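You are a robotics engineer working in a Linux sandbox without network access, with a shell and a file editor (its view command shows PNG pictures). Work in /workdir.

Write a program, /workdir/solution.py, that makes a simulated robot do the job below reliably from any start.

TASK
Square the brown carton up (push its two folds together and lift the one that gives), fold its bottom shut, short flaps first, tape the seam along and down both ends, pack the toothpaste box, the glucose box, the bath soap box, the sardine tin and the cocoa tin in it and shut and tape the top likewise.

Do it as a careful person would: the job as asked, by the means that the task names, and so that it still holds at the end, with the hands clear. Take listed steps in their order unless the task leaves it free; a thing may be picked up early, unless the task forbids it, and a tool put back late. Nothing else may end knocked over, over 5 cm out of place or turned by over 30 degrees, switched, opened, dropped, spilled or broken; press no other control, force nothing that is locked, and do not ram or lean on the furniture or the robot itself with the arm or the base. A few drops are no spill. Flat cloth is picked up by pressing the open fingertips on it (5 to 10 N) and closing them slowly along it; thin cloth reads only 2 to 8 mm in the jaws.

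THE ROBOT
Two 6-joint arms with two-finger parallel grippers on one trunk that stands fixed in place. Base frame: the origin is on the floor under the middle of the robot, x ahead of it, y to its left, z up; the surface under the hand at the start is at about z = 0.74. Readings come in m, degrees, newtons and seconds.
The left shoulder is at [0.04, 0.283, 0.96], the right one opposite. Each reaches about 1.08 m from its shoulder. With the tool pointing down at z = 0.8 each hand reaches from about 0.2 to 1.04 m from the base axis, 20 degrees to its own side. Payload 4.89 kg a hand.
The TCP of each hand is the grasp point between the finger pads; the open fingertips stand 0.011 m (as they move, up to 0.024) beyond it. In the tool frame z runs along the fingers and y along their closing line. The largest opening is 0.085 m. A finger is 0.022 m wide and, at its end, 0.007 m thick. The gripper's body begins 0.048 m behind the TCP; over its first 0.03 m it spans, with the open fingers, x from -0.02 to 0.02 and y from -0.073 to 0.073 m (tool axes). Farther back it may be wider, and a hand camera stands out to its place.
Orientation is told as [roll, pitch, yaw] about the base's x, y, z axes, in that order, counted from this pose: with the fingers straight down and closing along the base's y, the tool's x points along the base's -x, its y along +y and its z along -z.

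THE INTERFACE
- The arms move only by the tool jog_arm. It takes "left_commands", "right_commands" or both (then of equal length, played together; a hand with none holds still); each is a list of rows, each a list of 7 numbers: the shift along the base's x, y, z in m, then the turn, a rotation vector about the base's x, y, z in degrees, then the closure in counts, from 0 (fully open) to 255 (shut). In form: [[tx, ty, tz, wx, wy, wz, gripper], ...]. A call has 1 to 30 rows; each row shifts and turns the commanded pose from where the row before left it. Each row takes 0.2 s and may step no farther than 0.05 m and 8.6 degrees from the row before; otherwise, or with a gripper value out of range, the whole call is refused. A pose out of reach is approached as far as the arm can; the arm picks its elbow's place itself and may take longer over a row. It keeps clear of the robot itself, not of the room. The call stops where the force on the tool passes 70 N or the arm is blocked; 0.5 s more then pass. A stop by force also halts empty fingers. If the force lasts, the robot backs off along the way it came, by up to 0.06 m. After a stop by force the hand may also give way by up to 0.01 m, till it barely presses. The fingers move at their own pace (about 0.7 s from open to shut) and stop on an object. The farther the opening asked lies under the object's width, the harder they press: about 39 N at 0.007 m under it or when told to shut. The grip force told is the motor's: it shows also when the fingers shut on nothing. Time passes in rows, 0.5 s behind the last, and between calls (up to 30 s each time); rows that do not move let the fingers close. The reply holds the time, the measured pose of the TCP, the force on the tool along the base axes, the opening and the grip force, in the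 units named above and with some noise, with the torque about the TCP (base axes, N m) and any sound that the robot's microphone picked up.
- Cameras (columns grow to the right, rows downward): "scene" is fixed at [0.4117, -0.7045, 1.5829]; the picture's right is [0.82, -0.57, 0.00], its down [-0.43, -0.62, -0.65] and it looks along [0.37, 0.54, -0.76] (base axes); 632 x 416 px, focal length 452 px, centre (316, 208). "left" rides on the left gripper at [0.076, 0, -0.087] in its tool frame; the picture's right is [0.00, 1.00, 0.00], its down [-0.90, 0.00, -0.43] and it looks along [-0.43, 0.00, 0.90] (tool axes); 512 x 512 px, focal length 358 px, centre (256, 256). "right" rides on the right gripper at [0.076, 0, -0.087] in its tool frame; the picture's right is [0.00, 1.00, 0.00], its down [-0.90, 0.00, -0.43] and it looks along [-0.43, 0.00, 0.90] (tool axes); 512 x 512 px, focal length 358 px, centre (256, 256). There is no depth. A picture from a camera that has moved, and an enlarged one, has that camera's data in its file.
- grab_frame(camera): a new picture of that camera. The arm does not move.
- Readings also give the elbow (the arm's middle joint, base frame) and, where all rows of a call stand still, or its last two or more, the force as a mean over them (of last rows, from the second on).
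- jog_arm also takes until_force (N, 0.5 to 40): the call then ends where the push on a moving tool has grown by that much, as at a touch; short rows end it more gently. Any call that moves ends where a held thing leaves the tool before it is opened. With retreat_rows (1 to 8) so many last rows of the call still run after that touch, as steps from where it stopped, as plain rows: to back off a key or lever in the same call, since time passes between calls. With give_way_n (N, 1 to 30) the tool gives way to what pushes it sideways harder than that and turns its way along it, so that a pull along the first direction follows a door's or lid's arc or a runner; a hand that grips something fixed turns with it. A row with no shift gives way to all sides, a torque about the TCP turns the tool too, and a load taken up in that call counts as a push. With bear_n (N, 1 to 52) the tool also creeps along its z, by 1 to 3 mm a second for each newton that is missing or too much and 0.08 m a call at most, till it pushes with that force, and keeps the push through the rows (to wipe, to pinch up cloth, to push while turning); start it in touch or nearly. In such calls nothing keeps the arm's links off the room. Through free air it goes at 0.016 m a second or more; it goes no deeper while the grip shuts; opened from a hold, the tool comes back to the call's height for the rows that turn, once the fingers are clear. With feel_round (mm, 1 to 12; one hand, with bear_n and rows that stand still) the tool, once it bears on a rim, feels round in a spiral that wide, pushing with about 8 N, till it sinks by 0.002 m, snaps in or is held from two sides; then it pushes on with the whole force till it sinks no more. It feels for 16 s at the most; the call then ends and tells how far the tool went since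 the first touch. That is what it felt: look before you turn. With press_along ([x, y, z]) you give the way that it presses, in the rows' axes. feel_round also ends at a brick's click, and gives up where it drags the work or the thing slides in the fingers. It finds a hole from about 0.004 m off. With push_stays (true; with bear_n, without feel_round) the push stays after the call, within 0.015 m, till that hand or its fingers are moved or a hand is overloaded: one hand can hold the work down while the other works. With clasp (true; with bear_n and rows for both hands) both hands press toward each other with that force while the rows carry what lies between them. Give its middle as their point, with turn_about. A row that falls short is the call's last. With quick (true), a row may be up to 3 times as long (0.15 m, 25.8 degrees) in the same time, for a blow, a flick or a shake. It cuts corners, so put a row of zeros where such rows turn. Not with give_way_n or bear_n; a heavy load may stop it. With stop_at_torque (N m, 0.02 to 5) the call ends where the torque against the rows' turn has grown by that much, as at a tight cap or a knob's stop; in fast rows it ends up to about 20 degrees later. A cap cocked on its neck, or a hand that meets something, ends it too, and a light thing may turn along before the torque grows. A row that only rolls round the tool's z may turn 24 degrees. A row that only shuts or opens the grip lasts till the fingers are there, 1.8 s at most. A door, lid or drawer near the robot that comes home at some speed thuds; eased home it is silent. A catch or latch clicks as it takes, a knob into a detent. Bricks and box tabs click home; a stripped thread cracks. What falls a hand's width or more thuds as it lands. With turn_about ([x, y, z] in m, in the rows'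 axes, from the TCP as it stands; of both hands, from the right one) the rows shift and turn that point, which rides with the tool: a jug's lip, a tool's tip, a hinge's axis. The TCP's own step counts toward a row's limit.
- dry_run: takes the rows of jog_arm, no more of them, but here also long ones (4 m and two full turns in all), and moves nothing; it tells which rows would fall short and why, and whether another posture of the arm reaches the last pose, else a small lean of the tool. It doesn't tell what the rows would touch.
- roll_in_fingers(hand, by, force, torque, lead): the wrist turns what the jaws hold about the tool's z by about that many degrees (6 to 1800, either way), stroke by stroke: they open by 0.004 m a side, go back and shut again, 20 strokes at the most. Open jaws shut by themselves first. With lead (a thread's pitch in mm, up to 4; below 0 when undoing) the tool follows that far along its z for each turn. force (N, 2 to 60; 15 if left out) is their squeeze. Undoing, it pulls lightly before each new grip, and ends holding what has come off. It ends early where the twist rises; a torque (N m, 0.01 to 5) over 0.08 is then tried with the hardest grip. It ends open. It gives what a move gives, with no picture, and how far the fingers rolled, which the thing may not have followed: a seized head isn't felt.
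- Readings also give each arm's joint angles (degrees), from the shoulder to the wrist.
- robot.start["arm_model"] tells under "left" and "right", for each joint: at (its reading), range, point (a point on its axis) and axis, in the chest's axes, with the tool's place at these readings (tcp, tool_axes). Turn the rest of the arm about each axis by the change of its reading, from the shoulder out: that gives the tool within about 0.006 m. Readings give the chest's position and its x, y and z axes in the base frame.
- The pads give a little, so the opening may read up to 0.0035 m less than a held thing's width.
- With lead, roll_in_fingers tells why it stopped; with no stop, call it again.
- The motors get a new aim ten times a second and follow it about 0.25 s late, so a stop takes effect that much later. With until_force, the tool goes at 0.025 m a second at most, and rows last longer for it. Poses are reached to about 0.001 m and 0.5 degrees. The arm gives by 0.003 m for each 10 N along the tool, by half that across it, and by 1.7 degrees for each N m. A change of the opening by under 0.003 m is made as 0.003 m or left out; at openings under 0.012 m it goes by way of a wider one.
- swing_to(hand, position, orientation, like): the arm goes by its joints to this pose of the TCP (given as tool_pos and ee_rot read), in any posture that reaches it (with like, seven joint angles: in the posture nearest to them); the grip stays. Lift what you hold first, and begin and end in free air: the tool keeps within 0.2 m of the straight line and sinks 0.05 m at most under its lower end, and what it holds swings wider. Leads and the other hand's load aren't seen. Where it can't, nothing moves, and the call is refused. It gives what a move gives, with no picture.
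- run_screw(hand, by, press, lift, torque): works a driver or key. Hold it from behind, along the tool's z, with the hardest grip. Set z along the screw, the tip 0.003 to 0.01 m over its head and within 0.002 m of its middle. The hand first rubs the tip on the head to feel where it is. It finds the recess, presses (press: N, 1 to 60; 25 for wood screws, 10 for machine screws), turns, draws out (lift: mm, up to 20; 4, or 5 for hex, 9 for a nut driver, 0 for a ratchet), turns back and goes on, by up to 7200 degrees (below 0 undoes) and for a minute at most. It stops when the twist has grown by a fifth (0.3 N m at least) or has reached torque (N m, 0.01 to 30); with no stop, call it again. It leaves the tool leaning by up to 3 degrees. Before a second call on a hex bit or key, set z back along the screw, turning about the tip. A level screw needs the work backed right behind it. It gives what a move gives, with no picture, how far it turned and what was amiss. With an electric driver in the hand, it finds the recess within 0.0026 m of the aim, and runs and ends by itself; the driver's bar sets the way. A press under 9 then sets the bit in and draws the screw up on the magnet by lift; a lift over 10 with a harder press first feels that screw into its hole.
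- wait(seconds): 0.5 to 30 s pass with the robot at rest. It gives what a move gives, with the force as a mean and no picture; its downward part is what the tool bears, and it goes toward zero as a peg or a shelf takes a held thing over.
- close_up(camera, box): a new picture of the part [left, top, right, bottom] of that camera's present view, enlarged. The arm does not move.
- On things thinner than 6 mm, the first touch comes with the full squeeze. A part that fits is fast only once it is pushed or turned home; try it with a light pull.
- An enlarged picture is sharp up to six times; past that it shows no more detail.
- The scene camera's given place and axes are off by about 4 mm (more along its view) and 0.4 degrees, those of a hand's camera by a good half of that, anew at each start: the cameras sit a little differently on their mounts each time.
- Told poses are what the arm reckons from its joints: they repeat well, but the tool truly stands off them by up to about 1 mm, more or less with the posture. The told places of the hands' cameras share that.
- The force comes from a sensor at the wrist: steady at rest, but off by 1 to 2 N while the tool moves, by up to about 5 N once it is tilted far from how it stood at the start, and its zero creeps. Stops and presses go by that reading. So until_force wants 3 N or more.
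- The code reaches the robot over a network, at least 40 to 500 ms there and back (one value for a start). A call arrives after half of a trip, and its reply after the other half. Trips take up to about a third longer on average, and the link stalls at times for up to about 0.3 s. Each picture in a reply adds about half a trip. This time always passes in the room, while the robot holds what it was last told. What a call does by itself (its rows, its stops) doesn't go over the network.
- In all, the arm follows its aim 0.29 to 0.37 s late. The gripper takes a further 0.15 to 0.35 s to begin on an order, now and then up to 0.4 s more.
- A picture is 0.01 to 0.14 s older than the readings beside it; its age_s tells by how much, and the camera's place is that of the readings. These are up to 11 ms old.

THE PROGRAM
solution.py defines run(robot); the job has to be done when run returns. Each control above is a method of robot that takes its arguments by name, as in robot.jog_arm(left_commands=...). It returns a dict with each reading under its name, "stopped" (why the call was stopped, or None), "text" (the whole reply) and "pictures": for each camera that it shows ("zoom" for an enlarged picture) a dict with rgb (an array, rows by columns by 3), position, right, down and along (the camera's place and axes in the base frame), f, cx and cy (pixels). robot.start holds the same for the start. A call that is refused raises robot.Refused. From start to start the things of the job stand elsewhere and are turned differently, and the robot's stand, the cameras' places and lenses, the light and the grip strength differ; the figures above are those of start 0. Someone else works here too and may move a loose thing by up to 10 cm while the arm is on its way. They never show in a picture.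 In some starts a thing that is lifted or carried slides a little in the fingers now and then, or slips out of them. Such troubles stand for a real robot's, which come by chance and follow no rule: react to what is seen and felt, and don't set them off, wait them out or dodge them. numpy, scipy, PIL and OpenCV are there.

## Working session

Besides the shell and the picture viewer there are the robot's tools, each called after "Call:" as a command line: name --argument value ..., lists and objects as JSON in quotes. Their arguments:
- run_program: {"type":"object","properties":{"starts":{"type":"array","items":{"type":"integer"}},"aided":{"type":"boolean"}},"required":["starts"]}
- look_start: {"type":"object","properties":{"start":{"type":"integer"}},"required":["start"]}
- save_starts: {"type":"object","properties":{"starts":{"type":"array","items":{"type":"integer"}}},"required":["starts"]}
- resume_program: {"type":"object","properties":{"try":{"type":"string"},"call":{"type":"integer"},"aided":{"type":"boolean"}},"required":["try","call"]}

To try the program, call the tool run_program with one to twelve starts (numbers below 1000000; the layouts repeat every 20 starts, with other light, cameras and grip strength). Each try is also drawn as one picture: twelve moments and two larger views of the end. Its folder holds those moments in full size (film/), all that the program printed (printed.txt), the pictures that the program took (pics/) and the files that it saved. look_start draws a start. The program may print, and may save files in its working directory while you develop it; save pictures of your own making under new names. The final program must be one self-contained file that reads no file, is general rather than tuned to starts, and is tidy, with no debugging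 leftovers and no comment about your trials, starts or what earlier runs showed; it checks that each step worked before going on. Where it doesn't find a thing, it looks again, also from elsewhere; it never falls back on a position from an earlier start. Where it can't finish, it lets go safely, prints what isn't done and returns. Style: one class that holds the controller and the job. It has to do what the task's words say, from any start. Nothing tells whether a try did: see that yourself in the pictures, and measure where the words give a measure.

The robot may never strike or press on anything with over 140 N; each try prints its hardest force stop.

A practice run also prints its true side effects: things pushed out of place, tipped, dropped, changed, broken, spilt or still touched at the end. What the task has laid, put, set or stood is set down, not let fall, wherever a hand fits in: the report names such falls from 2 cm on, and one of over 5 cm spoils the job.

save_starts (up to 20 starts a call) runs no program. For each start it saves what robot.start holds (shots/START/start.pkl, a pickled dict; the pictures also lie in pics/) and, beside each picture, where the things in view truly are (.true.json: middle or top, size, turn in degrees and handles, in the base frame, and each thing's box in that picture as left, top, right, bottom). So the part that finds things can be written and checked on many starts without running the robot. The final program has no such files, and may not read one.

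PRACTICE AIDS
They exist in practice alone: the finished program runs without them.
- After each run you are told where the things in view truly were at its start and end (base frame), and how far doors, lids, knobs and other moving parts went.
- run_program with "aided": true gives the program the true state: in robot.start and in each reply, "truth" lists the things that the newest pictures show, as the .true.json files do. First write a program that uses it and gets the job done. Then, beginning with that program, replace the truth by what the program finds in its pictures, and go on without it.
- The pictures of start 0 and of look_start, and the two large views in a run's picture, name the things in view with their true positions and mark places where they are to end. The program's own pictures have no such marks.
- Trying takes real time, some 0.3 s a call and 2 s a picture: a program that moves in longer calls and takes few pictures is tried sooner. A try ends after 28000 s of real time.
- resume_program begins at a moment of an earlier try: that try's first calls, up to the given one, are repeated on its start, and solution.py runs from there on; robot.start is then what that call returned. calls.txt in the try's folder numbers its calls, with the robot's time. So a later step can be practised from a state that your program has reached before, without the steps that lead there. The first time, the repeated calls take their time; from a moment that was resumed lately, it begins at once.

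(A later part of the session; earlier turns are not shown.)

```bash
cd /workdir; cat src/c_motion.py src/d_look.py src/h_job.py src/z_run.py
```

```text
class CartonPacker:
    """The controller and the job. A step that cannot go on raises RuntimeError."""

    def __init__(self, robot):
        self.robot = robot
        self.reading = dict(robot.start)
        self.aim = {hand: (*self.measured(hand), OPEN) for hand in SIDE}
        self.sounds = ""
        self.near_edge = self.left_edge = None
        self.fixed = np.zeros((0, 2))
        self.places = {}
        self.on_side = dict.fromkeys([GUN, *GOODS], False)
        self.stage, self.carton, self.work_place = "flat", None, None
        self.hinge, self.creased = None, set()
        self.taken = {}
        self.gun_home = self.hub_at_grasp = None
        self.sag = 0.0

    # ---------------------------------------------------------------- arms

    def measured(self, hand):
        rotation = Rotation.from_euler("xyz", self.reading[hand + "_ee_rot"], degrees=True).as_matrix()
        return np.array(self.reading[hand + "_tool_pos"]), rotation @ down(0)

    def force(self, hand):
        return np.array(self.reading[hand + "_wrist_force"])

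    def width(self, hand):
        return self.reading[hand + "_grip_width"]

    def rows(self, ways, step, sweep):
        """Rows for jog_arm that take the hands through their poses together, and the pose that each leads to."""
        rows, leads_to = {hand: [] for hand in ways}, []
        last = {hand: self.aim[hand] for hand in ways}
        for index, goals in enumerate(zip(*ways.values())):
            legs = {hand: (last[hand][0], lean_and_heading(last[hand][1]), goal[0], lean_and_heading(goal[1]))
                    for hand, goal in zip(ways, goals)}
            count = max(max(np.linalg.norm(end - start) / step,
                            (np.hypot(*(turned - turning)[:2]) + abs(turned[2] - turning[2])) / sweep)
                        for start, turning, end, turned in legs.values())
            count = max(1, int(np.ceil(count - 1e-6)))
            leads_to += [index] * count
            for hand, goal in zip(ways, goals):
                start, turning, end, turned = legs[hand]
                closure = int(np.interp(goal[2], [0, 0.02, 0.038, OPEN], [255, 200, 140, 0]))
                rotation = last[hand][1]
                for angles in np.linspace(turning, turned, count + 1)[1:]:
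                    following = turn([angles[0], angles[1], 0], 1.0) @ down(angles[2])
                    twist = Rotation.from_matrix(following @ rotation.T).as_rotvec(degrees=True)
                    rows[hand].append([*map(float, (end - start) / count), *map(float, twist), closure])
                    rotation = following
                last[hand] = goal
        return rows, leads_to

    def move(self, ways, step=0.045, sweep=8.4, guard=None):
        """Takes each hand through its list of poses. With a guard (N), tells whether it ended at a touch."""
        rows, leads_to = self.rows(ways, step, sweep)
        options = {"until_force": guard} if guard else {}
        gripping = [hand for hand in SIDE if self.aim[hand][2] == SHUT and self.width(hand) > 0.0015]
        for first in range(0, len(leads_to), 30):
            reply = self.robot.jog_arm(**{hand + "_commands": rows[hand][first:first + 30] for hand in rows}, **options)
            self.reading.update(reply)
            self.sounds += " ".join(re.findall(r"heard:.*", reply["text"]))
            stop = reply["stopped"] or ""
            if not stop and "out of reach" not in reply["text"]:
                continue
            row = re.search(r"row (\d+)", stop)
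            index = leads_to[min(first + int(row[1]), len(leads_to)) - 1] if row else -1
            for hand in SIDE if stop else ways:
                self.aim[hand] = (*self.measured(hand), ways[hand][index][2] if hand in ways else self.aim[hand][2])
            if guard and "as much as was asked" in stop:
                return True
            if "left the tool" in stop and not any(hand + " hand" in stop for hand in gripping):
                return self.move({hand: way[index:] for hand, way in ways.items()}, step, sweep, guard)
            short = max(map(float, re.findall(r"short by ([\d.]+) m", reply["text"])), default=1.0)
            if not stop and short < 0.01 and first + 30 >= len(leads_to):
                return False
            raise RuntimeError(stop or "a pose is out of reach")
        self.aim.update({hand: ways[hand][-1] for hand in ways})
        return False

    def fly(self, ways, **pace):
        """A move that ends in free air, where the aims are set right by the readings."""
        self.move(ways, **pace)
        for hand in ways:
            self.aim[hand] = (*self.measured(hand), self.aim[hand][2])

    def travel(self, goals, height=TRAVEL_HEIGHT):
        """Up to that height, across and down to a pose in free air; straight there if the hand is all but there."""
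        ways = {}
        for hand, goal in goals.items():
            start = self.aim[hand]
            near = np.linalg.norm(goal[0] - start[0]) + 0.1 * np.linalg.norm(goal[1] - start[1]) < 0.04
            ways[hand] = [goal if near else shifted(pose, Z * max(0.0, height - pose[0][2])) for pose in (start, goal)] + [goal]
        self.fly(ways)

    def set_opening(self, hand, opening):
        self.taken.pop(hand, None)
        self.move({hand: [shifted(self.aim[hand], 0, opening)]})

    def press(self, directions, force, farthest, rest=None):
        """Steps the hands along their directions till each pushes with that force; gives the ways gone."""
        rest = rest or {hand: self.force(hand) for hand in directions}
        gone = dict.fromkeys(directions, 0.0)
        while max(gone.values()) < farthest:
            missing = {hand: force - (rest[hand] - self.force(hand)) @ way for hand, way in directions.items()}
            if max(missing.values()) < 0.15 * force:
                return gone
            steps = {hand: float(np.clip(missing[hand] / STIFFNESS, 0.0, 0.004)) for hand in directions}
            self.move({hand: [shifted(self.aim[hand], steps[hand] * way)] for hand, way in directions.items()})
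            gone = {hand: gone[hand] + steps[hand] for hand in gone}
        raise RuntimeError("nothing is where a hand should press")

    def park(self, *hands):
        self.travel({hand: (np.array([0.45, 0.35 if hand == "left" else -0.62, TRAVEL_HEIGHT]), down(0), OPEN)
                     for hand in hands})

    def picture(self, camera):
        return read_view(self.robot.grab_frame(camera=camera)["pictures"][camera], self.width(camera))

    # ---------------------------------------------------------------- looking

    def on_the_table(self, grid):
        return (grid[..., 0] > self.near_edge) & (grid[..., 1] < self.left_edge) & (grid[..., 0] < self.near_edge + 0.7)

    def in_the_carton(self, grid):
        local = np.abs((grid - self.at(0, 0, 0)) @ self.axes())
        return (local[..., 0] < HALF_U) & (local[..., 1] < HALF_V)

    def look_over(self, hands, x, height, lean):
        self.travel({hand: (np.array([x, LOOKOUT_Y[hand], height]), turn(Y, lean) @ down(0), OPEN) for hand in hands})
        return [self.picture(hand) for hand in hands]

    def sighting(self, name, views, where, base=0.0):
        """The match, the place and whether it lies on its side, of a thing whose underside is that high."""
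        found = []
        for on_side in (False, True):
            colours, parts = appearance(name, on_side)
            place, quality = locate(views, colours, [part + base * Z for part in parts], 0.05, where, self.places.get(name))
            found.append((quality * bool(where(on_table(place, [0, 0, 0]))), place, on_side))
            if name == GUN or found[-1][0] > 0.94:
                break
        return max(found, key=lambda result: result[0] - 0.06 * result[2])

    def note(self, name, sighting):
        if sighting[0] < UNSEEN:
            raise RuntimeError(f"the {name} is not seen")
        _, self.places[name], self.on_side[name] = sighting

    def find_thing(self, name, hand):
        self.note(name, self.sighting(name, [self.picture(hand)], self.on_the_table))

    def seek(self, name, hand):
        """Looks for a lost thing from one lookout after another, and for a good in the open carton too."""
        sightings = []
        for lookout in LOOKOUTS:
            sightings.append(self.sighting(name, self.look_over([hand], *lookout), self.on_the_table))
            if sightings[-1][0] > CERTAIN:
                break
        best = max(sightings, key=lambda result: result[0])
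        if best[0] < CERTAIN and name in GOODS:
            self.travel({hand: (self.at(0.02, 0.03, 0.28), down(self.carton[2]), OPEN)}, height=1.02)
            views = [self.picture(hand)]
            if max(self.sighting(name, views, self.in_the_carton, FLOOR + base)[0] for base in (0, 0.035)) > max(best[0], 0.5):
                del self.places[name]
                return
        self.note(name, best)

    def survey(self, lookouts):
        """Finds the table's edges, the flat carton, the tape gun, the goods and whatever else stands there."""
        views = [view for lookout in lookouts for view in self.look_over(SIDE, *lookout)]
        grid = table_grid(0.0)
        free = np.max([sample(showing(view, "table"), pixels(view, grid), 0) for view in views], axis=0) > 0.5
        free = ndimage.binary_opening(free, iterations=2)
        if (free.sum(0) > 30).sum() < 60:
            raise RuntimeError("the table is not seen")
        self.near_edge = grid[np.argmax(free.sum(1) > 60), 0, 0]
        self.left_edge = grid[0, np.flatnonzero(free.sum(0) > 30)[-1], 1]
        if self.see_carton(views, ["flat"]) < UNSEEN:
            raise RuntimeError("the carton is not seen")
        known = [on_table(self.carton, block(FLAT_U, FLAT_V, 0.002, 0.011))]
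        for name in (GUN, *GOODS):
            self.note(name, self.sighting(name, views, self.on_the_table))
            rim = footprint(name, self.on_side[name]) * [1, 1, 0]
            known.append(on_table(self.places[name], np.vstack([rim, rim + Z * (0.058 if name == GUN else self.size(name)[2])])))
        for view in views:
            bare = showing(view, "table").astype(np.uint8)
            for points in known:
                cv2.fillConvexPoly(bare, cv2.convexHull(pixels(view, points).astype(np.int32)), 1)
            free |= sample(bare, pixels(view, grid), 0) > 0.5
        right_edge = grid[0, np.argmax(free.sum(0) > 30), 1]
        taken = ndimage.binary_opening(~free & self.on_the_table(grid) & (grid[..., 1] > right_edge), iterations=2)
        self.fixed = grid[taken & ~ndimage.binary_erosion(taken, iterations=2)][:, :2]

    def see_carton(self, views, stages):
        """Notes at which of these stages the carton is seen, and where; gives the match."""
        found = []
        for stage in stages:
            found.append((*locate(views, LOOKS["carton"], [carton_shape(stage)], 0.2, self.on_the_table, self.carton), stage))
            if found[-1][1] > CERTAIN:
                break
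        place, quality, stage = max(found, key=lambda result: result[1])
        if quality > 0.35:
            self.stage, self.carton = stage, np.array([place[0], place[1], wrap(place[2], 180)])
        return quality

    def viewpoint(self, hand, out, height):
        return self.at(0, SIDE[hand] * out, height), self.side_rotation(hand, 20), OPEN

    def find_carton(self, *stages):
        """Looks at the carton from both its ends, and again from higher up if in doubt; gives the pictures."""
        height = max(HEIGHT[stage] for stage in stages)
        near = (0.17, 0.2) if stages == ("flat",) else (0.22, height + 0.11)
        for out, over, enough in ((*near, 0.75), (0.22, height + 0.2, 0.35)):
            self.travel({hand: self.viewpoint(hand, out, over) for hand in SIDE}, height=TABLE + max(0.18, height + 0.08))
            views = [self.picture(hand) for hand in SIDE]
            if self.see_carton(views, stages) > enough:
                return views
        raise RuntimeError(f"the carton is not seen {stages[0]}")

    def watch_carton(self, stage, out, height):
        """Makes sure with the right hand's camera alone that the carton is at that stage, and finds it."""
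        self.travel({"right": self.viewpoint("right", out, height)}, height=0)
        if self.see_carton([self.picture("right")], [stage]) < 0.7:
            raise RuntimeError(f"the carton is not seen with its {stage}")

    def taped(self, views):
        """Whether the pictures from both ends show tape all along the seam and down each end wall."""
        seam = np.array([(0, v, self.hinge) for v in np.linspace(-0.11, 0.11, 12)])
        along = np.max([tape_contrast(view, self.carton, seam) for view in views], axis=0)
        walls = [tape_contrast(view, self.carton, np.array([(0, side * HALF_V, self.hinge - z) for z in (0.012, 0.025, 0.038)]))
                 for view, side in zip(views, SIDE.values())]
        return min(along.min(), np.min(walls)) > 0.12

    def hub_offset(self):
        """How far the hub of the tape roll is from where it belongs in the right hand."""
        origin, gun = self.held_gun()
        disc = origin + circle(GUN_HUB, HUB_RADIUS, 48) @ gun.T
        offset, quality = fit([self.picture("right")], ("red", "pink"), lambda shift: [disc + gun @ shift],
                              [[np.zeros(3)]], (0.004, 0.004, 0.004))
        return offset if quality > 0.3 else np.ones(3)

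    # ---------------------------------------------------------------- the job

    def let_go(self, hands):
        """Sets down what these hands hold, loosens their fingers and draws them back and up."""
        for _ in range(3):
            self.move({hand: [self.aim[hand]] * 3 for hand in hands})
            self.taken = {hand: thing for hand, thing in self.taken.items() if self.width(hand) > 0.015}
            if not self.taken:
                break
            with contextlib.suppress(RuntimeError):
                (self.return_gun if "right" in self.taken else self.put_back)()
        else:
            raise RuntimeError("what is in the fingers cannot be set down")
        loose = {hand: shifted(self.aim[hand], 0, min(OPEN, self.width(hand) + 0.012)) for hand in hands}
        self.move({hand: [pose] for hand, pose in loose.items()})
        self.fly({hand: [backed(pose, 0.04), shifted(backed(pose, 0.04), Z * np.clip(1.0 - pose[0][2], 0.0, 0.2))]
                  for hand, pose in loose.items()}, step=0.03)

    def succeeds(self, step, *arguments, hands=tuple(SIDE)):
        """Runs a step; after a mishap the hands let go, so that it can be tried again."""
        try:
            step(*arguments)
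        except RuntimeError as mishap:
            print(f"Mishap: {mishap}")
            self.let_go(hands)
            return False
        return True

    def square_carton(self):
        for attempt in range(6):
            lookouts = LOOKOUTS[:2] if attempt % 2 == 0 else LOOKOUTS
            if self.succeeds(self.survey, lookouts) and self.succeeds(self.make_room):
                self.succeeds(self.square_up)
                self.find_carton("lying", "flat")
                if self.stage == "lying":
                    return
        raise RuntimeError("the carton is still flat")

    def turn_carton(self, *stages):
        """Tips the carton over to each of these stages in turn."""
        for stage in stages:
            before = self.stage
            for _ in range(3):
                self.succeeds(self.tip_over, stage)
                self.find_carton(stage, before)
                if self.stage == stage:
                    break
            else:
                raise RuntimeError("the carton does not turn over")

    def pack(self, name):
        for _ in range(5):
            if not self.succeeds(self.put_in, name, hands=["left"]) and name in self.places:
                self.seek(name, "left")
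            if name not in self.places:
                return
        raise RuntimeError(f"the {name} is still outside")

    def fold_and_tape(self, end):
        self.fold_flaps()
        self.watch_carton(end + " shut", 0.18, self.hinge + 0.11)
        if not any(self.succeeds(self.ready_gun, hands=["right"]) for _ in range(4)):
            raise RuntimeError("the tape gun does not stay in the fingers")
        self.tape_seam()
        self.return_gun()

    def seal(self, end):
        self.hinge, self.creased = HINGE[end], set()
        if end == "top":
            self.find_carton("top open")
        for _ in range(3):
            self.succeeds(self.fold_and_tape, end)
            if self.gun_home is not None:
                self.see_gun_home()
            views = self.find_carton(end + " shut", end + " open")
            if self.stage == end + " shut" and self.taped(views):
                return
        raise RuntimeError(f"the {end} shows no tape along its seam and down both ends")

    def run(self):
        steps = [("square the carton up", self.square_carton),
                 ("turn its bottom up", self.turn_carton, "bottom open"),
                 ("shut and tape the bottom", self.seal, "bottom"),
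                 ("stand it upright", self.turn_carton, "lying taped", "top open"),
                 *((f"pack the {name}", self.pack, name) for name in GOODS),
                 ("shut and tape the top", self.seal, "top")]
        try:
            while steps:
                _, step, *arguments = steps[0]
                step(*arguments)
                steps.pop(0)
            print("The carton is packed and taped.")
        except (RuntimeError, self.robot.Refused) as reason:
            print(f"Giving up: {reason}. Not done: {', '.join(step[0] for step in steps)}.")
            with contextlib.suppress(RuntimeError, self.robot.Refused):
                self.let_go(tuple(SIDE))
        with contextlib.suppress(RuntimeError, self.robot.Refused):
            self.park(*SIDE)
def run(robot):
    CartonPacker(robot).run()
```

```bash
cd /workdir; cat src/e_carton.py src/f_tape.py
```

```text
    # ---------------------------------------------------------------- squaring and turning the carton

    def axes(self):
        return turn(Z, self.carton[2])

    def at(self, u, v, height):
        return on_table(self.carton, [u, v, height])

    def side_rotation(self, hand, lean, pitch=0.0):
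        """The tool at an end of the carton, closing along u and leaning outward, its camera outside."""
        side = SIDE[hand]
        return self.axes() @ turn(Y, pitch) @ turn(X, -side * lean) @ down(-90 * side)

    def slide_flat(self, goal):
        """Draws the flat carton to a place with a fingertip of each hand on it."""
        def tips(place, height):
            return {hand: touching(turn(Z, place[2] - 25 * side) @ turn(Y, -22) @ down(0), SHUT,
                                   on_table(place, [0, 0.13 * side, height]), Z, gap=0) for hand, side in SIDE.items()}

        start = self.carton.copy()
        self.travel(tips(start, 0.05), height=0.9)
        self.move({hand: [pose] for hand, pose in tips(start, 0.017).items()}, step=0.02)
        gone = self.press({hand: -Z for hand in SIDE}, 6.0, 0.02)
        count = int(apart(start, goal) / 0.015) + 2
        path = [tips(place, 0.017) for place in np.linspace(start, goal, count)[1:]]
        self.move({hand: [shifted(poses[hand], -gone[hand] * Z) for poses in path] for hand in SIDE})
        self.fly({hand: [pose] for hand, pose in tips(goal, 0.06).items()})
        self.carton = np.array(goal, float)

    def square_up(self):
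        """Pushes the two folds together, lifts the right one and carries it over, so that the walls stay up."""
        opening, radius = 0.038, 0.17
        u, v = self.axes().T[:2]
        upright = {hand: self.side_rotation(hand, 0) for hand in SIDE}
        beside = {hand: (self.at(0, side * (FLAT_V + 0.019), 0.0245), upright[hand], opening) for hand, side in SIDE.items()}
        self.travel({hand: shifted(pose, 0.05 * Z) for hand, pose in beside.items()}, height=0.9)
        if self.move({hand: [pose] for hand, pose in beside.items()}, guard=6):
            raise RuntimeError("a hand met something beside the folds")
        if not self.move({"right": [shifted(beside["right"], 0.04 * v)]}, step=0.005, guard=6):
            raise RuntimeError("the folds are not between the hands")
        touch = self.aim["right"]
        rest = self.force("right")
        corner = np.array([-0.011, 0, 0.023])
        left_fold = self.aim["left"][0] + upright["left"] @ corner
        right_fold = touch[0] + upright["right"] @ corner

        def left_pose(angle):
            lean = np.interp(angle, [50, 110], [0, 35])
            rotation = self.side_rotation("left", lean)
            point = left_fold - np.interp(angle, [20, 90], [0, 0.085]) * v + 0.022 * np.sin(np.radians(lean)) * Z
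            return point - rotation @ corner, rotation, opening

        def right_pose(angle):
            rotation = self.side_rotation("right", -np.interp(angle, [65, 110], [0, 45]))
            along = np.interp(angle, [10, 14, 18, 26], [0.012, 0.0085, 0.005, 0]) - np.interp(angle, [20, 90], [0, 0.085])
            point = (right_fold + (along + radius * (1 - np.cos(np.radians(angle)))) * v
                     + radius * np.sin(np.radians(angle)) * Z)
            return point - rotation @ (corner - (0.007 + min(0.010, 0.0003 * angle)) * Z), rotation, opening

        def swing(*angles):
            self.move({"left": [left_pose(a) for a in angles], "right": [right_pose(a) for a in angles]})

        self.move({"right": [shifted(touch, 0.006 * v), shifted(touch, 0.006 * v + 0.015 * Z)]})
        for squeeze in (0.024, 0.031):
            self.move({"right": [shifted(touch, squeeze * v + 0.015 * Z)] * 2}, step=0.004)
            swing(10, 14, 18, 22, 26, 30)
            if (rest - self.force("right")) @ v < 16:
                break
            swing(26, 22, 18, 14, 10)
        else:
            raise RuntimeError("the folds do not give")
        self.stage = "lying"
        swing(35, 40, 50, 60, 70, 80, 90, 100, 110)
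        off = self.aim["left"]
        self.fly({"left": [shifted(off, 0.03 * (v + Z)), shifted(off, 0.12 * v + 0.12 * Z)]})
        self.move({"right": [right_pose(a) for a in (115, 120)]})
        rest = self.force("right")
        for angle in range(123, 150, 2):
            self.move({"right": [right_pose(angle)]})
            if np.linalg.norm(self.force("right") - rest) > 5:
                break
        self.reading.update(self.robot.wait(seconds=3))
        self.move({"right": [right_pose(a) for a in range(angle - 5, 75, -8)]})
        self.fly({"right": [shifted(self.aim["right"], -0.05 * v + 0.03 * Z)]})

    def tip_over(self, stage):
        """Clasps the carton by its end walls, tips it a quarter turn away from the robot and sets it down."""
        def clasp(place, height, pitch, half_gap):
            self.carton = np.array(place, float)
            poses = {}
            for hand, side in SIDE.items():
                rotation = self.side_rotation(hand, 30, pitch)
                poses[hand] = self.at(0, side * half_gap, height) - rotation @ [-0.011, 0, 0.011], rotation, OPEN
            return poses

        def follow(*states, **pace):
            path = [clasp(*state) for state in states]
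            self.move({hand: [poses[hand] for poses in path] for hand in SIDE}, **pace)

        start, goal = self.carton.copy(), self.work_place
        low, landing = (WALL_MIDDLE[name.split()[0]] for name in (self.stage, stage))
        high = 0.115 if stage == "top open" else 0.17
        near = clasp(start, low, -45, 0.15)
        self.fly({hand: [shifted(pose, 0.05 * Z + 0.02 * SIDE[hand] * self.axes()[:, 1]), pose] for hand, pose in near.items()})
        rest = {hand: self.force(hand) for hand in SIDE}
        follow((start, low, -45, 0.132), step=0.02)
        for half_gap in np.arange(0.121, 0.110, -0.002):
            follow((start, low, -45, half_gap), step=0.006)
            squeeze = sum(side * (self.force(hand) - rest[hand]) @ self.axes()[:, 1] for hand, side in SIDE.items()) / 2
            if squeeze > 11:
                break
        else:
            follow((start, low, -45, 0.15))
            raise RuntimeError("the carton is not between the hands")
        count = int(apart(start, goal) / 0.025) + 2
        follow((start, high, -45, half_gap), *[(place, high, -45, half_gap) for place in np.linspace(start, goal, count)[1:]],
               *[(goal, high, pitch, half_gap) for pitch in np.linspace(-39, 45, 15)],
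               (goal, landing + 0.008, 45, half_gap), step=0.025)
        follow((goal, landing - 0.008, 45, half_gap), step=0.003, guard=4)
        self.move({hand: [shifted(self.aim[hand], 0.012 * side * self.axes()[:, 1])] for hand, side in SIDE.items()}, step=0.006)
        follow((goal, landing + 0.02, 45, 0.15), (goal, landing + 0.07, 25, 0.18))

    # ---------------------------------------------------------------- folding the flaps

    def on_flap(self, outward, angle, radius, along):
        """A point on the flap whose wall faces outward (carton axes), and the normal there."""
        outward = np.asarray(outward, float)
        short = abs(outward[1]) > 0
        sine, cosine = np.sin(np.radians(angle)), np.cos(np.radians(angle))
        point = (outward * (HALF_V if short else HALF_U) + (self.hinge - 0.004 * short) * Z
                 + radius * (cosine * Z - sine * outward) + along * (X if short else Y))
        return on_table(self.carton, point), self.axes() @ (cosine * outward + sine * Z)

    def short_flap_pose(self, hand, angle, gap=0.002):
        return touching(self.side_rotation(hand, 42), 0.05, *self.on_flap(SIDE[hand] * Y, angle, 0.044, 0), gap=gap)

    def holder_pose(self, angle):
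        """The right hand spread along the seam: one finger on the right flap, the other over the left flap."""
        return touching(self.axes() @ turn(Y, 12) @ down(0), OPEN, *self.on_flap(-Y, angle, 0.076, -0.036), finger=-1)

    def pinch_pose(self, hand, angle, opening):
        """The left hand at the left end of the far flap, or the right hand at the right end of the near one."""
        side = SIDE[hand]
        return self.on_flap(side * X, angle, 0.068, side * 0.113)[0], self.side_rotation(hand, 58, -side * angle), opening

    def straddle_pose(self, angle, gap=0.002):
        """The left hand at the left end of the seam, with a fingertip for each long flap."""
        point, normal = self.on_flap(X, angle, 0.066, 0.1)
        if angle < 70:
            return touching(self.side_rotation("left", 42), 0.044, point, normal, finger=1, gap=gap)
        across = HALF_U - 0.066 * np.sin(np.radians(angle))
        return touching(self.side_rotation("left", 42), 2 * across - 0.007, point - across * self.axes()[:, 0], Z, gap=gap)

    def pinch_flap(self, hand):
        self.set_opening(hand, SHUT)
        if hand not in self.creased and not 0.0015 < self.width(hand) < 0.008:
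            raise RuntimeError("a long flap is not in the fingers")
        self.creased.add(hand)

    def fold_three_flaps(self):
        """Folds both short flaps, then the far long flap over them; the left hand keeps hold of that one."""
        v = self.axes()[:, 1]
        self.fly({hand: [self.short_flap_pose(hand, 0, 0.03)] for hand in SIDE})
        self.move({hand: [self.short_flap_pose(hand, a) for a in (0, 10, 20, 32, 45, 58, 71, 84, 97)] for hand in SIDE})
        self.move({"right": [self.short_flap_pose("right", 75), self.short_flap_pose("right", 50),
                             shifted(self.short_flap_pose("right", 50), 0.08 * Z - 0.02 * v),
                             shifted(self.holder_pose(50), 0.07 * Z), self.holder_pose(45)]})
        self.move({"right": [self.holder_pose(a) for a in (56, 68, 79, 90)]})

        ready = self.pinch_pose("left", 0, 0.04)
        self.move({"left": [shifted(self.aim["left"], 0.06 * v + 0.04 * Z), backed(ready, 0.06), ready]})
        self.pinch_flap("left")
        self.move({"left": [self.pinch_pose("left", a, SHUT) for a in range(0, 57, 7)]})
        self.move({"right": [shifted(self.holder_pose(90), 0.03 * Z)]}, step=0.015)
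        self.move({"left": [self.pinch_pose("left", a, SHUT) for a in (61, 55, 48, 42, 36)]})
        self.move({"right": [shifted(self.holder_pose(90), 0.125 * Z)]})

    def fold_flaps(self):
        """Folds all four flaps, or those that have sprung back, and leaves the left hand holding them down."""
        first_time = not self.creased
        if first_time:
            self.fold_three_flaps()
        angle = SPRUNG_BACK if "right" in self.creased else 0.0
        ready = self.pinch_pose("right", angle, 0.04)
        self.move({"right": [shifted(backed(ready, 0.08), 0.02 * Z), ready]})
        self.pinch_flap("right")
        self.move({"right": [self.pinch_pose("right", a, SHUT) for a in np.linspace(angle, 68, 11)]})

        loose, ready = self.pinch_pose("left", 34, 0.03), self.straddle_pose(22, 0.008)
        if first_time:
            self.move({"left": [loose]})
        self.move({"left": [backed(loose, 0.06), shifted(ready, 0.07 * self.axes()[:, 1]), ready]})
        self.move({"left": [self.straddle_pose(a) for a in (30, 40, 50, 60, 68)]})
        loose = self.pinch_pose("right", 64, 0.02)
        self.move({"right": [loose]})
        self.fly({"right": [backed(loose, 0.04), (self.at(-0.03, -0.19, self.hinge + 0.11), self.side_rotation("right", 30), OPEN)]})
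        self.move({"left": [self.straddle_pose(a) for a in (76, 83, 90)]})
        self.move({"left": [self.straddle_pose(90, -0.007)]}, step=0.004)

    # ---------------------------------------------------------------- taping

    def gun_pose(self, rotation, gun_point, point, opening=SHUT):
        """The right hand's pose that puts a point of the tape gun, so turned, at that point."""
        tool = rotation @ turn(Y, -self.sag) @ GUN_TO_TOOL
        return backed((point + rotation @ (GUN_GRIP - gun_point), tool, opening), PAD_MIDDLE)

    def held_gun(self):
        """The origin and rotation of the tape gun in the right hand."""
        position, tool = self.measured("right")
        rotation = tool @ GUN_TO_TOOL.T @ turn(Y, self.sag)
        return position + PAD_MIDDLE * tool[:, 2] - rotation @ GUN_GRIP, rotation

    def lying_gun_pose(self, place, lift=0.0, opening=SHUT, pitch=0.0):
        """The gun over a place, its nose lifted so high and its handle raised by the pitch."""
        return self.gun_pose(turn(Z, place[2]) @ turn(Y, pitch), GUN_NOSE, on_table(place, GUN_NOSE + lift * Z), opening)

    def roller_pose(self, along, height, handle):
        """The roller on the seam's plane, so high over the hinges; the handle points that many degrees up from +v."""
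        rotation = self.axes() @ turn(Y, -90) @ turn(Z, 270 - handle)
        return self.gun_pose(rotation, GUN_ROLLER, self.at(0, along, self.hinge + height))

    def approach_gun(self):
        """Brings the right hand over the tape gun and finds it from there."""
        self.sag = 0.0
        for _ in range(4):
            place = self.places[GUN]
            self.travel({"right": self.lying_gun_pose(place, 0.12, 0.06)}, height=1.02)
            try:
                self.find_thing(GUN, "right")
            except RuntimeError:
                self.seek(GUN, "right")
            else:
                if apart(place, self.places[GUN], 360) < 0.03:
                    return
        raise RuntimeError("the tape gun does not stay where it is seen")

    def take_gun(self):
        self.approach_gun()
        place = self.places[GUN]
        self.fly({"right": [self.lying_gun_pose(place, 0.04, 0.06)]})
        if self.move({"right": [self.lying_gun_pose(place, 0, 0.06)]}, guard=8):
            raise RuntimeError("the fingers met something at the tape gun")
        self.set_opening("right", SHUT)
        self.hub_at_grasp = self.hub_offset()
        if abs(self.width("right") - HANDLE_WIDTH) > 0.005 or np.linalg.norm(self.hub_at_grasp) > 0.012:
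            self.set_opening("right", 0.06)
            raise RuntimeError("the tape gun is not properly in the fingers")
        self.taken["right"] = GUN
        self.gun_home = place if self.gun_home is None else self.gun_home
        pitches = np.linspace(0, 1, 9)[1:] ** 1.5 * HANGING
        self.move({"right": [self.lying_gun_pose(place, pitch / HANGING * 0.015, pitch=pitch) for pitch in pitches]})
        self.check_gun()

    def check_gun(self):
        """Allows for the angle by which the gun has turned between the pads; it may not have slid far."""
        slid, swing = self.hub_offset() - self.hub_at_grasp, np.cross(Y, GUN_HUB - GUN_GRIP)
        angle = slid @ swing / (swing @ swing)
        self.sag += np.degrees(np.clip(angle, -0.4, 0.4))
        if abs(self.sag) > 9 or np.linalg.norm(slid - angle * swing) > 0.005:
            raise RuntimeError("the tape gun has slid in the fingers")

    def gun_turning_place(self):
        return self.at(-0.03, -0.40, 0.33)

    def ready_gun(self):
        """Takes the tape gun and brings it upright, with its roller off the right end wall."""
        self.take_gun()
        start, ready = self.aim["right"], self.roller_pose(-HALF_V - 0.04, -TAPE_DOWN, 142)
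        above = self.gun_turning_place()
        self.move({"right": [shifted(start, 0.02 * Z), shifted(start, 0.06 * Z), (above, start[1], SHUT),
                             (above, ready[1], SHUT), ready]})
        self.check_gun()

    def return_gun(self):
        """Lays the tape gun down where it was taken."""
        start, above, home = self.aim["right"], self.gun_turning_place(), self.gun_home
        hanging = self.lying_gun_pose(home, 0.075, pitch=HANGING)
        origin, gun = self.held_gun()
        way = [shifted(start, 0.06 * Z), (above, hanging[1], SHUT), hanging]
        if gun[2, 2] < 0.6:
            below = TABLE + self.hinge + 0.05 - (origin + gun @ GUN_ROLLER)[2]
            way[:1] = [shifted(start, Z * max(0.0, below)), self.roller_pose(-HALF_V - 0.04, 0.05, 100),
                       (above, self.roller_pose(0, 0, 142)[1], SHUT)]
        elif np.linalg.norm((origin + gun @ GUN_NOSE - on_table(home, GUN_NOSE))[:2]) < 0.05:
            way = []
        self.move({"right": way + [self.lying_gun_pose(home, 0.02, pitch=pitch) for pitch in np.linspace(HANGING, 0, 6)]})
        self.places[GUN] = home
        self.move({"right": [self.lying_gun_pose(home, -0.008)]}, guard=6)
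        self.set_opening("right", 0.06)
        self.fly({"right": [self.lying_gun_pose(home, 0.12, 0.06)]})

    def see_gun_home(self):
        """Makes sure that the tape gun lies where it was found."""
        for _ in range(4):
            self.approach_gun()
            if apart(self.places[GUN], self.gun_home, 360) < 0.03:
                self.gun_home = None
                return
            if self.succeeds(self.take_gun, hands=["right"]):
                self.succeeds(self.return_gun, hands=["right"])
        raise RuntimeError("the tape gun is not back in its place")

    def roll(self, path, inward, force, rest, depth):
        """Rolls through (along, height, handle) steps and holds the push; gives the depth that this takes."""
        for state in path:
            self.move({"right": [shifted(self.roller_pose(*state), depth * inward)]}, step=0.012)
            push = (rest - self.force("right")) @ inward
            depth += float(np.clip((force - push) / STIFFNESS, -0.002, 0.002))
        return depth

    def corner_hold(self):
        """The left hand leaves the seam and pins the carton down by its far left corner."""
        u, v = self.axes().T[:2]
        rotation = self.axes() @ turn(Y, 27) @ turn(X, -20) @ down(-135)
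        hold = touching(rotation, SHUT, self.at(0.066, 0.07, self.hinge + CARD / 2), Z, gap=0.003)
        off = shifted(self.aim["left"], 0.03 * (v + Z), 0.05)
        self.fly({"left": [shifted(off, -0.02 * (v + Z), self.aim["left"][2]), off, shifted(off, 0.03 * (u + v)),
                           shifted(off, 0.05 * (u + v), SHUT), shifted(hold, 0.04 * Z + 0.05 * v + 0.02 * u), hold]})
        self.press({"left": -Z}, 20.0, 0.025)

    def tape_seam(self):
        """Runs the gun up the right end, along the seam and down the left end, and cuts the tape."""
        u, v = self.axes().T[:2]
        top = CARD / 2 + ROLLER_RADIUS
        wall = HALF_V + top

        def round_edge(side, gap, handles):
            """Poses that carry the roller round the top edge of an end wall, from that wall up to the top."""
            return [self.roller_pose(side * (wall - ROLLER_RADIUS + (ROLLER_RADIUS + gap) * np.cos(angle)),
                                     CARD / 2 + ROLLER_RADIUS * np.sin(angle), handle)
                    for angle, handle in zip(np.linspace(0, np.pi / 2, len(handles)), handles)]

        self.press({"left": -Z}, 16.0, 0.02, {"left": np.zeros(3)})
        self.move({"right": [self.roller_pose(-wall - 0.008, -TAPE_DOWN, 142)]}, step=0.015)
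        rest = self.force("right")
        depth = self.press({"right": v}, 7.5, 0.03)["right"] - 0.008
        depth = self.roll([(-wall, height, 142) for height in np.linspace(-TAPE_DOWN, -0.004, 5)[1:]], v, 7.0, rest, depth)
        self.carton = self.carton + [*(depth - 0.003) * v[:2], 0]
        self.move({"right": round_edge(-1, 0.0, np.linspace(142, 65, 7))}, step=0.02, sweep=6)

        rest = self.force("right")
        self.move({"right": [self.roller_pose(-HALF_V + 0.009, top, 65)]})
        depth = self.press({"right": -Z}, 9.0, 0.02, {"right": rest})["right"]
        depth = self.roll([(along, top, 65) for along in np.linspace(-HALF_V, -0.015, 5)[1:]], -Z, 9.0, rest, depth)
        self.corner_hold()
        self.roll([(along, top, 65) for along in np.linspace(-0.015, HALF_V, 6)[1:]], -Z, 9.0, rest, depth)

        self.move({"right": round_edge(1, 0.003, np.linspace(20, 65, 5))[::-1]}, step=0.02, sweep=6)
        rest = self.force("right")
        self.move({"right": [self.roller_pose(wall + 0.002, -0.008, 20)]})
        depth = self.press({"right": -v}, 6.5, 0.025, {"right": rest})["right"] - 0.002
        lowest = -TAPE_DOWN - 0.003
        depth = self.roll(np.linspace((wall, -0.008, 20), (wall, lowest, 32), 5)[1:], -v, 6.5, rest, depth)

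        along, self.sounds = wall - depth + 0.003, ""
        self.move({"right": [self.roller_pose(along, lowest, handle) for handle in (32, 41, 50)]}, sweep=5)
        self.move({"right": [self.roller_pose(along + 0.05, lowest, 62)]}, step=0.008)
        if "snap" not in self.sounds:
            self.move({"right": [self.roller_pose(along + 0.09, lowest + 0.02, 75)]}, step=0.008)
        self.fly({"left": [shifted(self.aim["left"], 0.05 * Z + 0.03 * u), shifted(self.aim["left"], 0.14 * Z + 0.08 * u + 0.3 * v)]})
```

```bash
cd /workdir; cat mock.py; cat x_full.py; cat mk.sh; cat dev.py
```

```text
import sys,pickle,collections,numpy as np
import ik as K
import main as M
from main import *
from scipy.spatial import cKDTree
np.set_printoptions(precision=3, suppress=True, linewidth=200)
S=pickle.load(open('tmp/survey.pkl','rb'))
def where():
    f=sys._getframe(2)
    while f.f_code.co_name in('move','fly','follow','<dictcomp>','<listcomp>','set_opening','travel','jog_arm','press','roll'): f=f.f_back
    return f'{f.f_code.co_name}:{f.f_lineno}'
def sdf(B,c,A,h): q=np.abs((B[:,:3]-c)@A)-h; return np.linalg.norm(np.maximum(q,0),axis=1)+np.minimum(q.max(1),0)-B[:,3]
def part(b,p,R): return '[%.2f,%.2f,%.2f r%.2f]'%(*((b[:3]-p)@R),b[3])
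class Robot:
    Refused=KeyError
    def __init__(s,L):
        s.P={'left':(np.array([.58,.2,1.03]),down(0)),'right':(np.array([.52,-.21,1.07]),down(0))}; s.w={'left':OPEN,'right':OPEN}; s.t=0; s.L=L
        s.start=s.read(); s.bad={}; s.j6={'left':0,'right':0}; s.calls=0; s.B={}
        F=L['fixed']; s.leaf=None
        if 'carton leaflet' in L['T']: s.leaf=L['T']['carton leaflet']+[0,0,90]
        else:
            G=F[(F[:,0]<F[:,0].min()+.03)] if len(F) else None; F=F[(F[:,1]>-.7)&(F[:,1]<.2)&(F[:,0]>L['near']+.38)]; G=F[F[:,0]<F[:,0].min()+.025]; s.leaf=np.array([F[:,0].min()+.0965,(G[:,1].min()+G[:,1].max())/2,0])
        s.leafpts=on_table(s.leaf,[(u,v,z) for z in np.linspace(0,.265,22) for u in(-.0965+z*.55,.0965-z*.1) for v in np.linspace(-.21,.21,30)]+[(u,v,z) for z in np.linspace(0,.25,15) for u in np.linspace(-.0965+z*.55,.0965,8) for v in(-.21,.21)]); s.leaft=cKDTree(s.leafpts)
    def read(s):
        r={'stopped':None,'text':'snap','time_s':s.t}
        for h,(p,R) in s.P.items(): r.update({h+'_tool_pos':p.copy(),h+'_ee_rot':Rotation.from_matrix(R@down(0).T).as_euler('xyz',degrees=True),h+'_wrist_force':[0,0,0],h+'_grip_width':s.w[h]})
        return r
    def note(s,w,k,v,lim):
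        if v<lim: key=(s.job.phase,w,k); s.bad[key]=min(s.bad.get(key,9e9),v)
    def jog_arm(s,left_commands=None,right_commands=None,until_force=None):
        C={h:c for h,c in(('left',left_commands),('right',right_commands)) if c}; w=where(); n=len(next(iter(C.values()))); s.t+=.7+.2*n; s.calls+=1; j=s.job
        assert n<=30
        for i in range(n):
            for h,c in C.items():
                r=np.array(c[i]); assert np.linalg.norm(r[:3])<=.05 and np.linalg.norm(r[3:6])<=8.6,(w,r)
                if until_force: s.t+=max(0,np.linalg.norm(r[:3])/.025-.2)/len(C)
                s.P[h]=(s.P[h][0]+r[:3],turn(r[3:6],1)@s.P[h][1]); s.w[h]=float(np.interp(r[6],[0,140,200,255],[OPEN,.038,.02,0]))
            if i%2 and i<n-1: continue
            for h in SIDE:
                if h not in C and h in s.B: continue
                p,R=s.P[h]; gun=None; held=h=='right' and j.gun_in_hand
                if held: G=R@(turn(Y,-25)@down(180)).T; gun=(K.GUN-GUN_GRIP)@G.T+p+PAD_MIDDLE*R[:,2]
                q,slack,B=K.whole(SIDE[h],p,R,max(s.w[h],.022 if held else 0),gun); s.B[h]=B
                if h not in C: continue
                H=h[0].upper(); s.note(w,H+' reach',slack*1000,4); s.note(w,H+' j3',164-q[2],3); s.note(w,H+' j4',q[3]+66,5); s.note(w,H+' j5',min(q[4],180-q[4]),14)
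                s.j6[h]+=wrap(q[5]-s.j6[h]); s.note(w,H+' j6',175-abs(s.j6[h]),4)
                far=np.linalg.norm(B[:,:3]-p,axis=1)>.062
                if gun is not None and w.startswith(('take_gun','return_gun')): far&=(B[:,2]>.8)|(B[:,3]>0)
                on=far&(B[:,0]+B[:,3]>s.L['near'])
                s.note(w,H+' table'+(part(B[on][(B[on,2]-B[on,3]).argmin()],p,R) if on.any() else ''),(B[on,2]-B[on,3]).min()*1000-740 if on.any() else 99,10)
                near=np.linalg.norm(B[:,:3]-p,axis=1)<.4
                d=sdf(B[near],np.array([.04,0,.78]),np.eye(3),np.array([.12,.5,.07])); s.note(w,H+' beam'+part(B[near][d.argmin()],p,R),d.min()*1000,5)
                s.note(w,H+' leaf',(s.leaft.query(B[:,:3],distance_upper_bound=.1)[0]-B[:,3]).min()*1000,15)
                if j.places and not j.gun_in_hand and not w.startswith(('take_gun','return_gun')):
                    s.note(w,H+' gun',(cKDTree(on_table(j.places['tape gun'],K.GUN)).query(B[:,:3],distance_upper_bound=.1)[0]-B[:,3]).min()*1000,5)
                for nme in GOODS:
                    if nme in j.places and nme!=j.current:
                        l,ww,hh=GOODS[nme][0]; k=.85 if nme==ROUND else 1; s.note(w,H+' '+nme[:4],sdf(B,on_table(j.places[nme],[0,0,hh/2]),turn(Z,j.places[nme][2]),np.array([l*k,ww*k,hh])/2).min()*1000,3)
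                if j.box is not None and not w.startswith(('tip_over','fold_','square_up','pinch')):
                    hu,hv,ht,hollow=j.box; d=sdf(B[far],j.at(0,0,ht/2),j.axes(),np.array([hu,hv,ht/2]))
                    if hollow: d=np.maximum(d,-sdf(B[far],j.at(0,0,ht),j.axes(),np.array([hu-.0035,hv-.0035,ht-.007]))-2*B[far,3])
                    s.note(w,H+' carton'+str(j.current)[:4]+part(B[far][d.argmin()],p,R),d.min()*1000,-8 if held and w.startswith('tape_seam') else 4)
            s.note(w,'arms',K.gap(s.B['left'],s.B['right'])[0]*1000,12) if np.linalg.norm(s.P['left'][0]-s.P['right'][0])<.5 else 0
        return s.read()
    def wait(s,seconds): s.t+=seconds; return s.read()
class Job(CartonPacker):
    phase='start'; current=None; box=None; moved=(); gun_in_hand=None
    def picture(s,c): s.robot.t+=.3
    def survey(s,lookouts):
        for l in lookouts: s.look_over(SIDE,*l)
        L=s.robot.L; s.carton=L['carton'].copy(); s.places={k:v.copy() for k,v in L['places'].items()}; s.near_edge,s.left_edge,s.fixed=L['near'],L['left'],L['fixed']
    def see_carton(s,v,stages):
        s.stage=state=stages[0]
        s.box=None if state=='flat' else (.137,.124,.177,0) if 'lying' in state else (.089,.124,HEIGHT[state]+.003,'open' in state)
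        s.phase=state; return 1
    def sighting(s,n,v,w,base=0): return 1,s.places[n],False
    def hub_offset(s): s.gun_in_hand=True; return np.zeros(3)
    def taped(s,v): return True
    def succeeds(s,step,*a,hands=None): step(*a); return True
    def press(s,d,force,far,rest=None):
        g=.004+force/3000 if force!=16 else 0; s.move({h:[shifted(s.aim[h],g*w)] for h,w in d.items()}); s.robot.t+=2; return dict.fromkeys(d,g)
    def roll(s,path,inward,force,rest,depth):
        for st in path: s.move({'right':[shifted(s.roller_pose(*st),.002*inward)]},step=.012)
        return .003
    def pinch_flap(s,h): s.set_opening(h,SHUT); s.creased.add(h)
    def set_opening(s,h,o):
        super().set_opening(h,o)
        if h=='right' and o>0: s.gun_in_hand=None
    def width(s,h): return .022 if h=='right' else GOODS[s.current][0][1] if s.current else .085
    def take_good(s,n,*a): s.current=n; super().take_good(n,*a)
    def approach_good(s,n,*a): s.current=None; return super().approach_good(n,*a)
    def lifting_place(s,n,h): r=super().lifting_place(n,h); s.lifts=getattr(s,'lifts','')+f' {apart(r,s.places[n])*100:.0f}'; return r
    def lower_good(s,n,p,h,lo,hi): return super().lower_good(n,p,h,lo+(lo>0)*{'bath':.034,'sard':.04}.get(n[:4],0),hi)
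    def move_good(s,n,k,g): s.current=n; a=s.places[n]; super().move_good(n,k,g); s.moved+=(f"{n[:4]}{'' if g else '-drag'}{(s.places[n]-a)[:2]}",)
    def slide_flat(s,g): s.moved+=(f'flat{g-s.carton}',); super().slide_flat(g)
    def force(s,h): w=where(); s.k=getattr(s,'k',0)+1; return (SIDE[h]*s.axes()[:,1]*(12 if np.linalg.norm(s.aim['left'][0]-s.aim['right'][0])<.275 else 0)) if w.startswith(('tip_over','<genexpr>')) else np.array([0,0,9. if s.aim['right'][0][2]<.888 else 0])
    def move(s,ways,step=.045,sweep=8.4,guard=None):
        if guard==6 and step==.005: super().move({'right':[shifted(s.aim['right'],.016*s.axes()[:,1])]}); return True
        if guard==4: ways={h:[shifted(w[-1],.008*Z)] for h,w in ways.items()}
        return super().move(ways,step,sweep,guard) or guard==4
def one(k):
    r=Robot(S[k]); j=Job(r); r.job=j
    try: j.run()
    except RuntimeError as e: print(k,'FAIL',e)
    return k,f'{k} t={r.t:.0f} calls={r.calls} edge {j.near_edge:.2f} work {j.work_place[:2]} '+' '.join(j.moved)+' lifts'+getattr(j,'lifts',''),r.bad
if __name__=='__main__':
    from multiprocessing import Pool
    ks=[int(a) for a in sys.argv[1:]] or range(20); allb=collections.defaultdict(list)
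    for k,o,bad in Pool(2).imap(one,ks):
        print(o,flush=True)
        for key,v in bad.items(): allb[key].append((round(v),k))
    for key,v in sorted(allb.items(),key=lambda x:(x[0][0],int(x[0][1].split(':')[1]))): v.sort(); print(*key,len(v),' '.join(f'{a}@{k}' for a,k in v[:5]))
def run(robot):
    guarded(begin(robot, Aided).run)
#!/bin/bash
# ./mk.sh [extra files]  -> solution.py ; without arguments the final program
cat src/[a-h]_*.py > main.py
if [ $# -eq 0 ]; then cat main.py src/z_run.py > solution.py; else cat main.py layouts.py dev.py "$@" > solution.py; fi
python3 -m py_compile solution.py && date
import json, traceback, sys, pickle, base64, zlib
np.set_printoptions(precision=4, suppress=True, linewidth=200)
LOG = open('log.txt', 'w')
def log(*a):
    LOG.write(' '.join(map(str, a)) + '\n'); LOG.flush()
def mm(v): return '(' + ','.join(f'{x*1000:.0f}' for x in v) + ')'
class Spy:
    def __init__(s, robot):
        s.robot = robot; s.start = robot.start; s.Refused = robot.Refused; s.T = {}; s.now = {}; s.n = 0; s.pics = []; s.take(robot.start); s.job = None
    def dump(s):
        with open('states.pkl', 'ab') as f: pickle.dump((s.n, {k: v for k, v in s.job.__dict__.items() if k not in ('robot', 'reading', 'fixed')}, s.T), f)
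        if len(s.job.fixed): np.save('fixed.npy', s.job.fixed)
    def take(s, r):
        t = r.get('truth')
        if t:
            t = t['things'] if isinstance(t, dict) else t
            s.now = {x['name'].replace('brown carton ', ''): x for x in t}; s.T.update(s.now)
        return r
    def where(s):
        f = sys._getframe(2); names = []
        while f and len(names) < 6:
            if f.f_code.co_name not in ('move', 'fly', 'follow', '<dictcomp>', '<listcomp>', 'picture', 'set_opening', 'travel'): names.append(f'{f.f_code.co_name}:{f.f_lineno}')
            f = f.f_back
        return names[0]
    def state(s):
        o = []
        for n, t in sorted(s.now.items()):
            k = ''.join(w[0] for w in n.split())
            if 'now' in t and k not in ('bw', 'rw') and abs(t['now'] - (90 if k == 'lw' else 0)) > 1.5: o.append(f"{k}={t['now']:.0f}")
            elif n == 'brown carton' and 'centre' in t: o.append(f"C{mm(t['centre'])}y{t['yaw']+90:.0f}t{t['tilt']}")
        return ' '.join(o)
    def jog_arm(s, **k):
        s.dump(); r = s.take(s.robot.jog_arm(**k)); s.n += 1
        o = f"{s.n} [{r['time_s']:.0f}] {s.where()}"
        for h in SIDE:
            if h + '_commands' in k or np.linalg.norm(r[h + '_wrist_force']) > 5:
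                o += f" {h[0].upper()}{mm(r[h+'_tool_pos'])} F(" + ','.join(f'{x:.1f}' for x in r[h + '_wrist_force']) + f") w{r[h+'_grip_width']*1000:.0f}"
                if h == 'right' and abs(r['right_grip_width'] - .022) < .004: o += f" M{np.linalg.norm(r['right_ft_torque']):.2f} g{r['right_grip_force']:.0f}"
        if r['stopped']: o += ' STOP ' + r['stopped'][11:75]
        ex = [l for l in r['text'].split('\n') if not l.startswith(('stops so', 'left_', 'right_', 'time_s', 'chest', 'left j', 'right j', 'stopped'))]
        log(o, ('## ' + ' / '.join(ex)[:230]) if ex else '', s.state()); return r
    def grab_frame(s, camera):
        s.dump(); r = s.take(s.robot.grab_frame(camera=camera)); s.n += 1
        s.pics.append(dict(n=s.n, camera=camera, where=s.where(), truth=s.now, position=list(map(float, r['pictures'][camera]['position'])),
                           carton=None if s.job.carton is None else list(map(float, s.job.carton)), hinge=s.job.hinge,
                           pose={h: [list(map(float, s.job.reading[h + '_tool_pos'])), list(map(float, s.job.reading[h + '_ee_rot'])), float(s.job.width(h))] for h in SIDE}))
        json.dump(s.pics, open('pics.json', 'w')); return r
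    def __getattr__(s, name):
        def call(**k):
            s.dump(); s.n += 1; return s.take(getattr(s.robot, name)(**k))
        return call
NAMES = {'tape gun': 'red tape gun'}
def true_place(T, name):
    t = T[NAMES.get(name, name)]; return np.array([*t['centre'][:2], t['yaw']], float)
def true_carton(T, state):
    t = T['brown carton']; yaw = wrap(t['yaw'] + 90, 180); Q = turn(Z, yaw); c = np.array(t['centre'])
    if state == 'flat': c = c - .085 * Q[:, 1]
    elif state.startswith('lying'): c = c - .085 * np.cos(np.radians(T.get('left wall', {}).get('now', 90))) * Q[:, 1]
    else: c = c + .087 * Q[:, 0] * (1 if c[2] > .84 else -1)
    return np.array([c[0], c[1], yaw])
class Aided(CartonPacker):
    def see_carton(s, views, stages):
        q = super().see_carton(views, stages); e = ''
        try:
            tr = true_carton(s.robot.now, s.stage); e = mm([*((s.carton - tr)[:2] @ turn(Z, tr[2])[:2, :2]), wrap(s.carton[2] - tr[2], 180) / 1000])
        except Exception: pass
        log('   carton', s.stage, s.carton, f'q{q:.2f}', e); return q
    def sighting(s, name, views, where, base=0.0):
        r = super().sighting(name, views, where, base); log('   thing', name, r[1], 'SIDE' if r[2] else '', f'q{r[0]:.2f}', err(s.robot.T, name, r[1]), where.__name__[:2]); return r
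    def hub_offset(s):
        r = super().hub_offset(); log('   hub', np.round(r * 1000, 1), f'sag {s.sag:.1f}'); return r
    def taped(s, views):
        seam = np.array([(0, v, s.hinge) for v in np.linspace(-0.11, 0.11, 12)])
        log('   tape', np.max([tape_contrast(view, s.carton, seam) for view in views], axis=0).round(2), *[tape_contrast(view, s.carton, np.array([(0, side * HALF_V, s.hinge - z) for z in (0.012, 0.025, 0.038, .05)])).round(2) for view, side in zip(views, SIDE.values())])
        return super().taped(views)
    def let_go(s, hands):
        log('   MISHAP', repr(sys.exc_info()[1])[:150]); super().let_go(hands)
    def find_carton(s, *stages):
        r = super().find_carton(*stages); stages == ('top open',) and goods_state(s); return r
def err(T, n, p):
    if 'centre' not in T.get(NAMES.get(n, n), {}): return '?'
    t = true_place(T, n); return mm([p[0] - t[0], p[1] - t[1], 0 if 'cocoa' in n else wrap(p[2] - t[2], 360 if 'gun' in n else 180) / 1000])
def goods_state(job):
    for n, t in job.robot.now.items():
        if n in GOODS and 'centre' in t: log('     ', n, mm((np.array(t['centre']) - job.at(0, 0, 0)) @ job.axes()), wrap(t['yaw'] - job.carton[2], 180), t['tilt'])
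def begin(robot, cls, state=None):
    spy = Spy(robot); job = cls(spy); spy.job = job
    if state:
        spy.n, d, T = pickle.loads(zlib.decompress(base64.b64decode(state))); job.__dict__.update(d); spy.T = {**T, **spy.T}
    return job
def guarded(f):
    try: f()
    except Exception: log(traceback.format_exc()); print(traceback.format_exc()[-300:])
```

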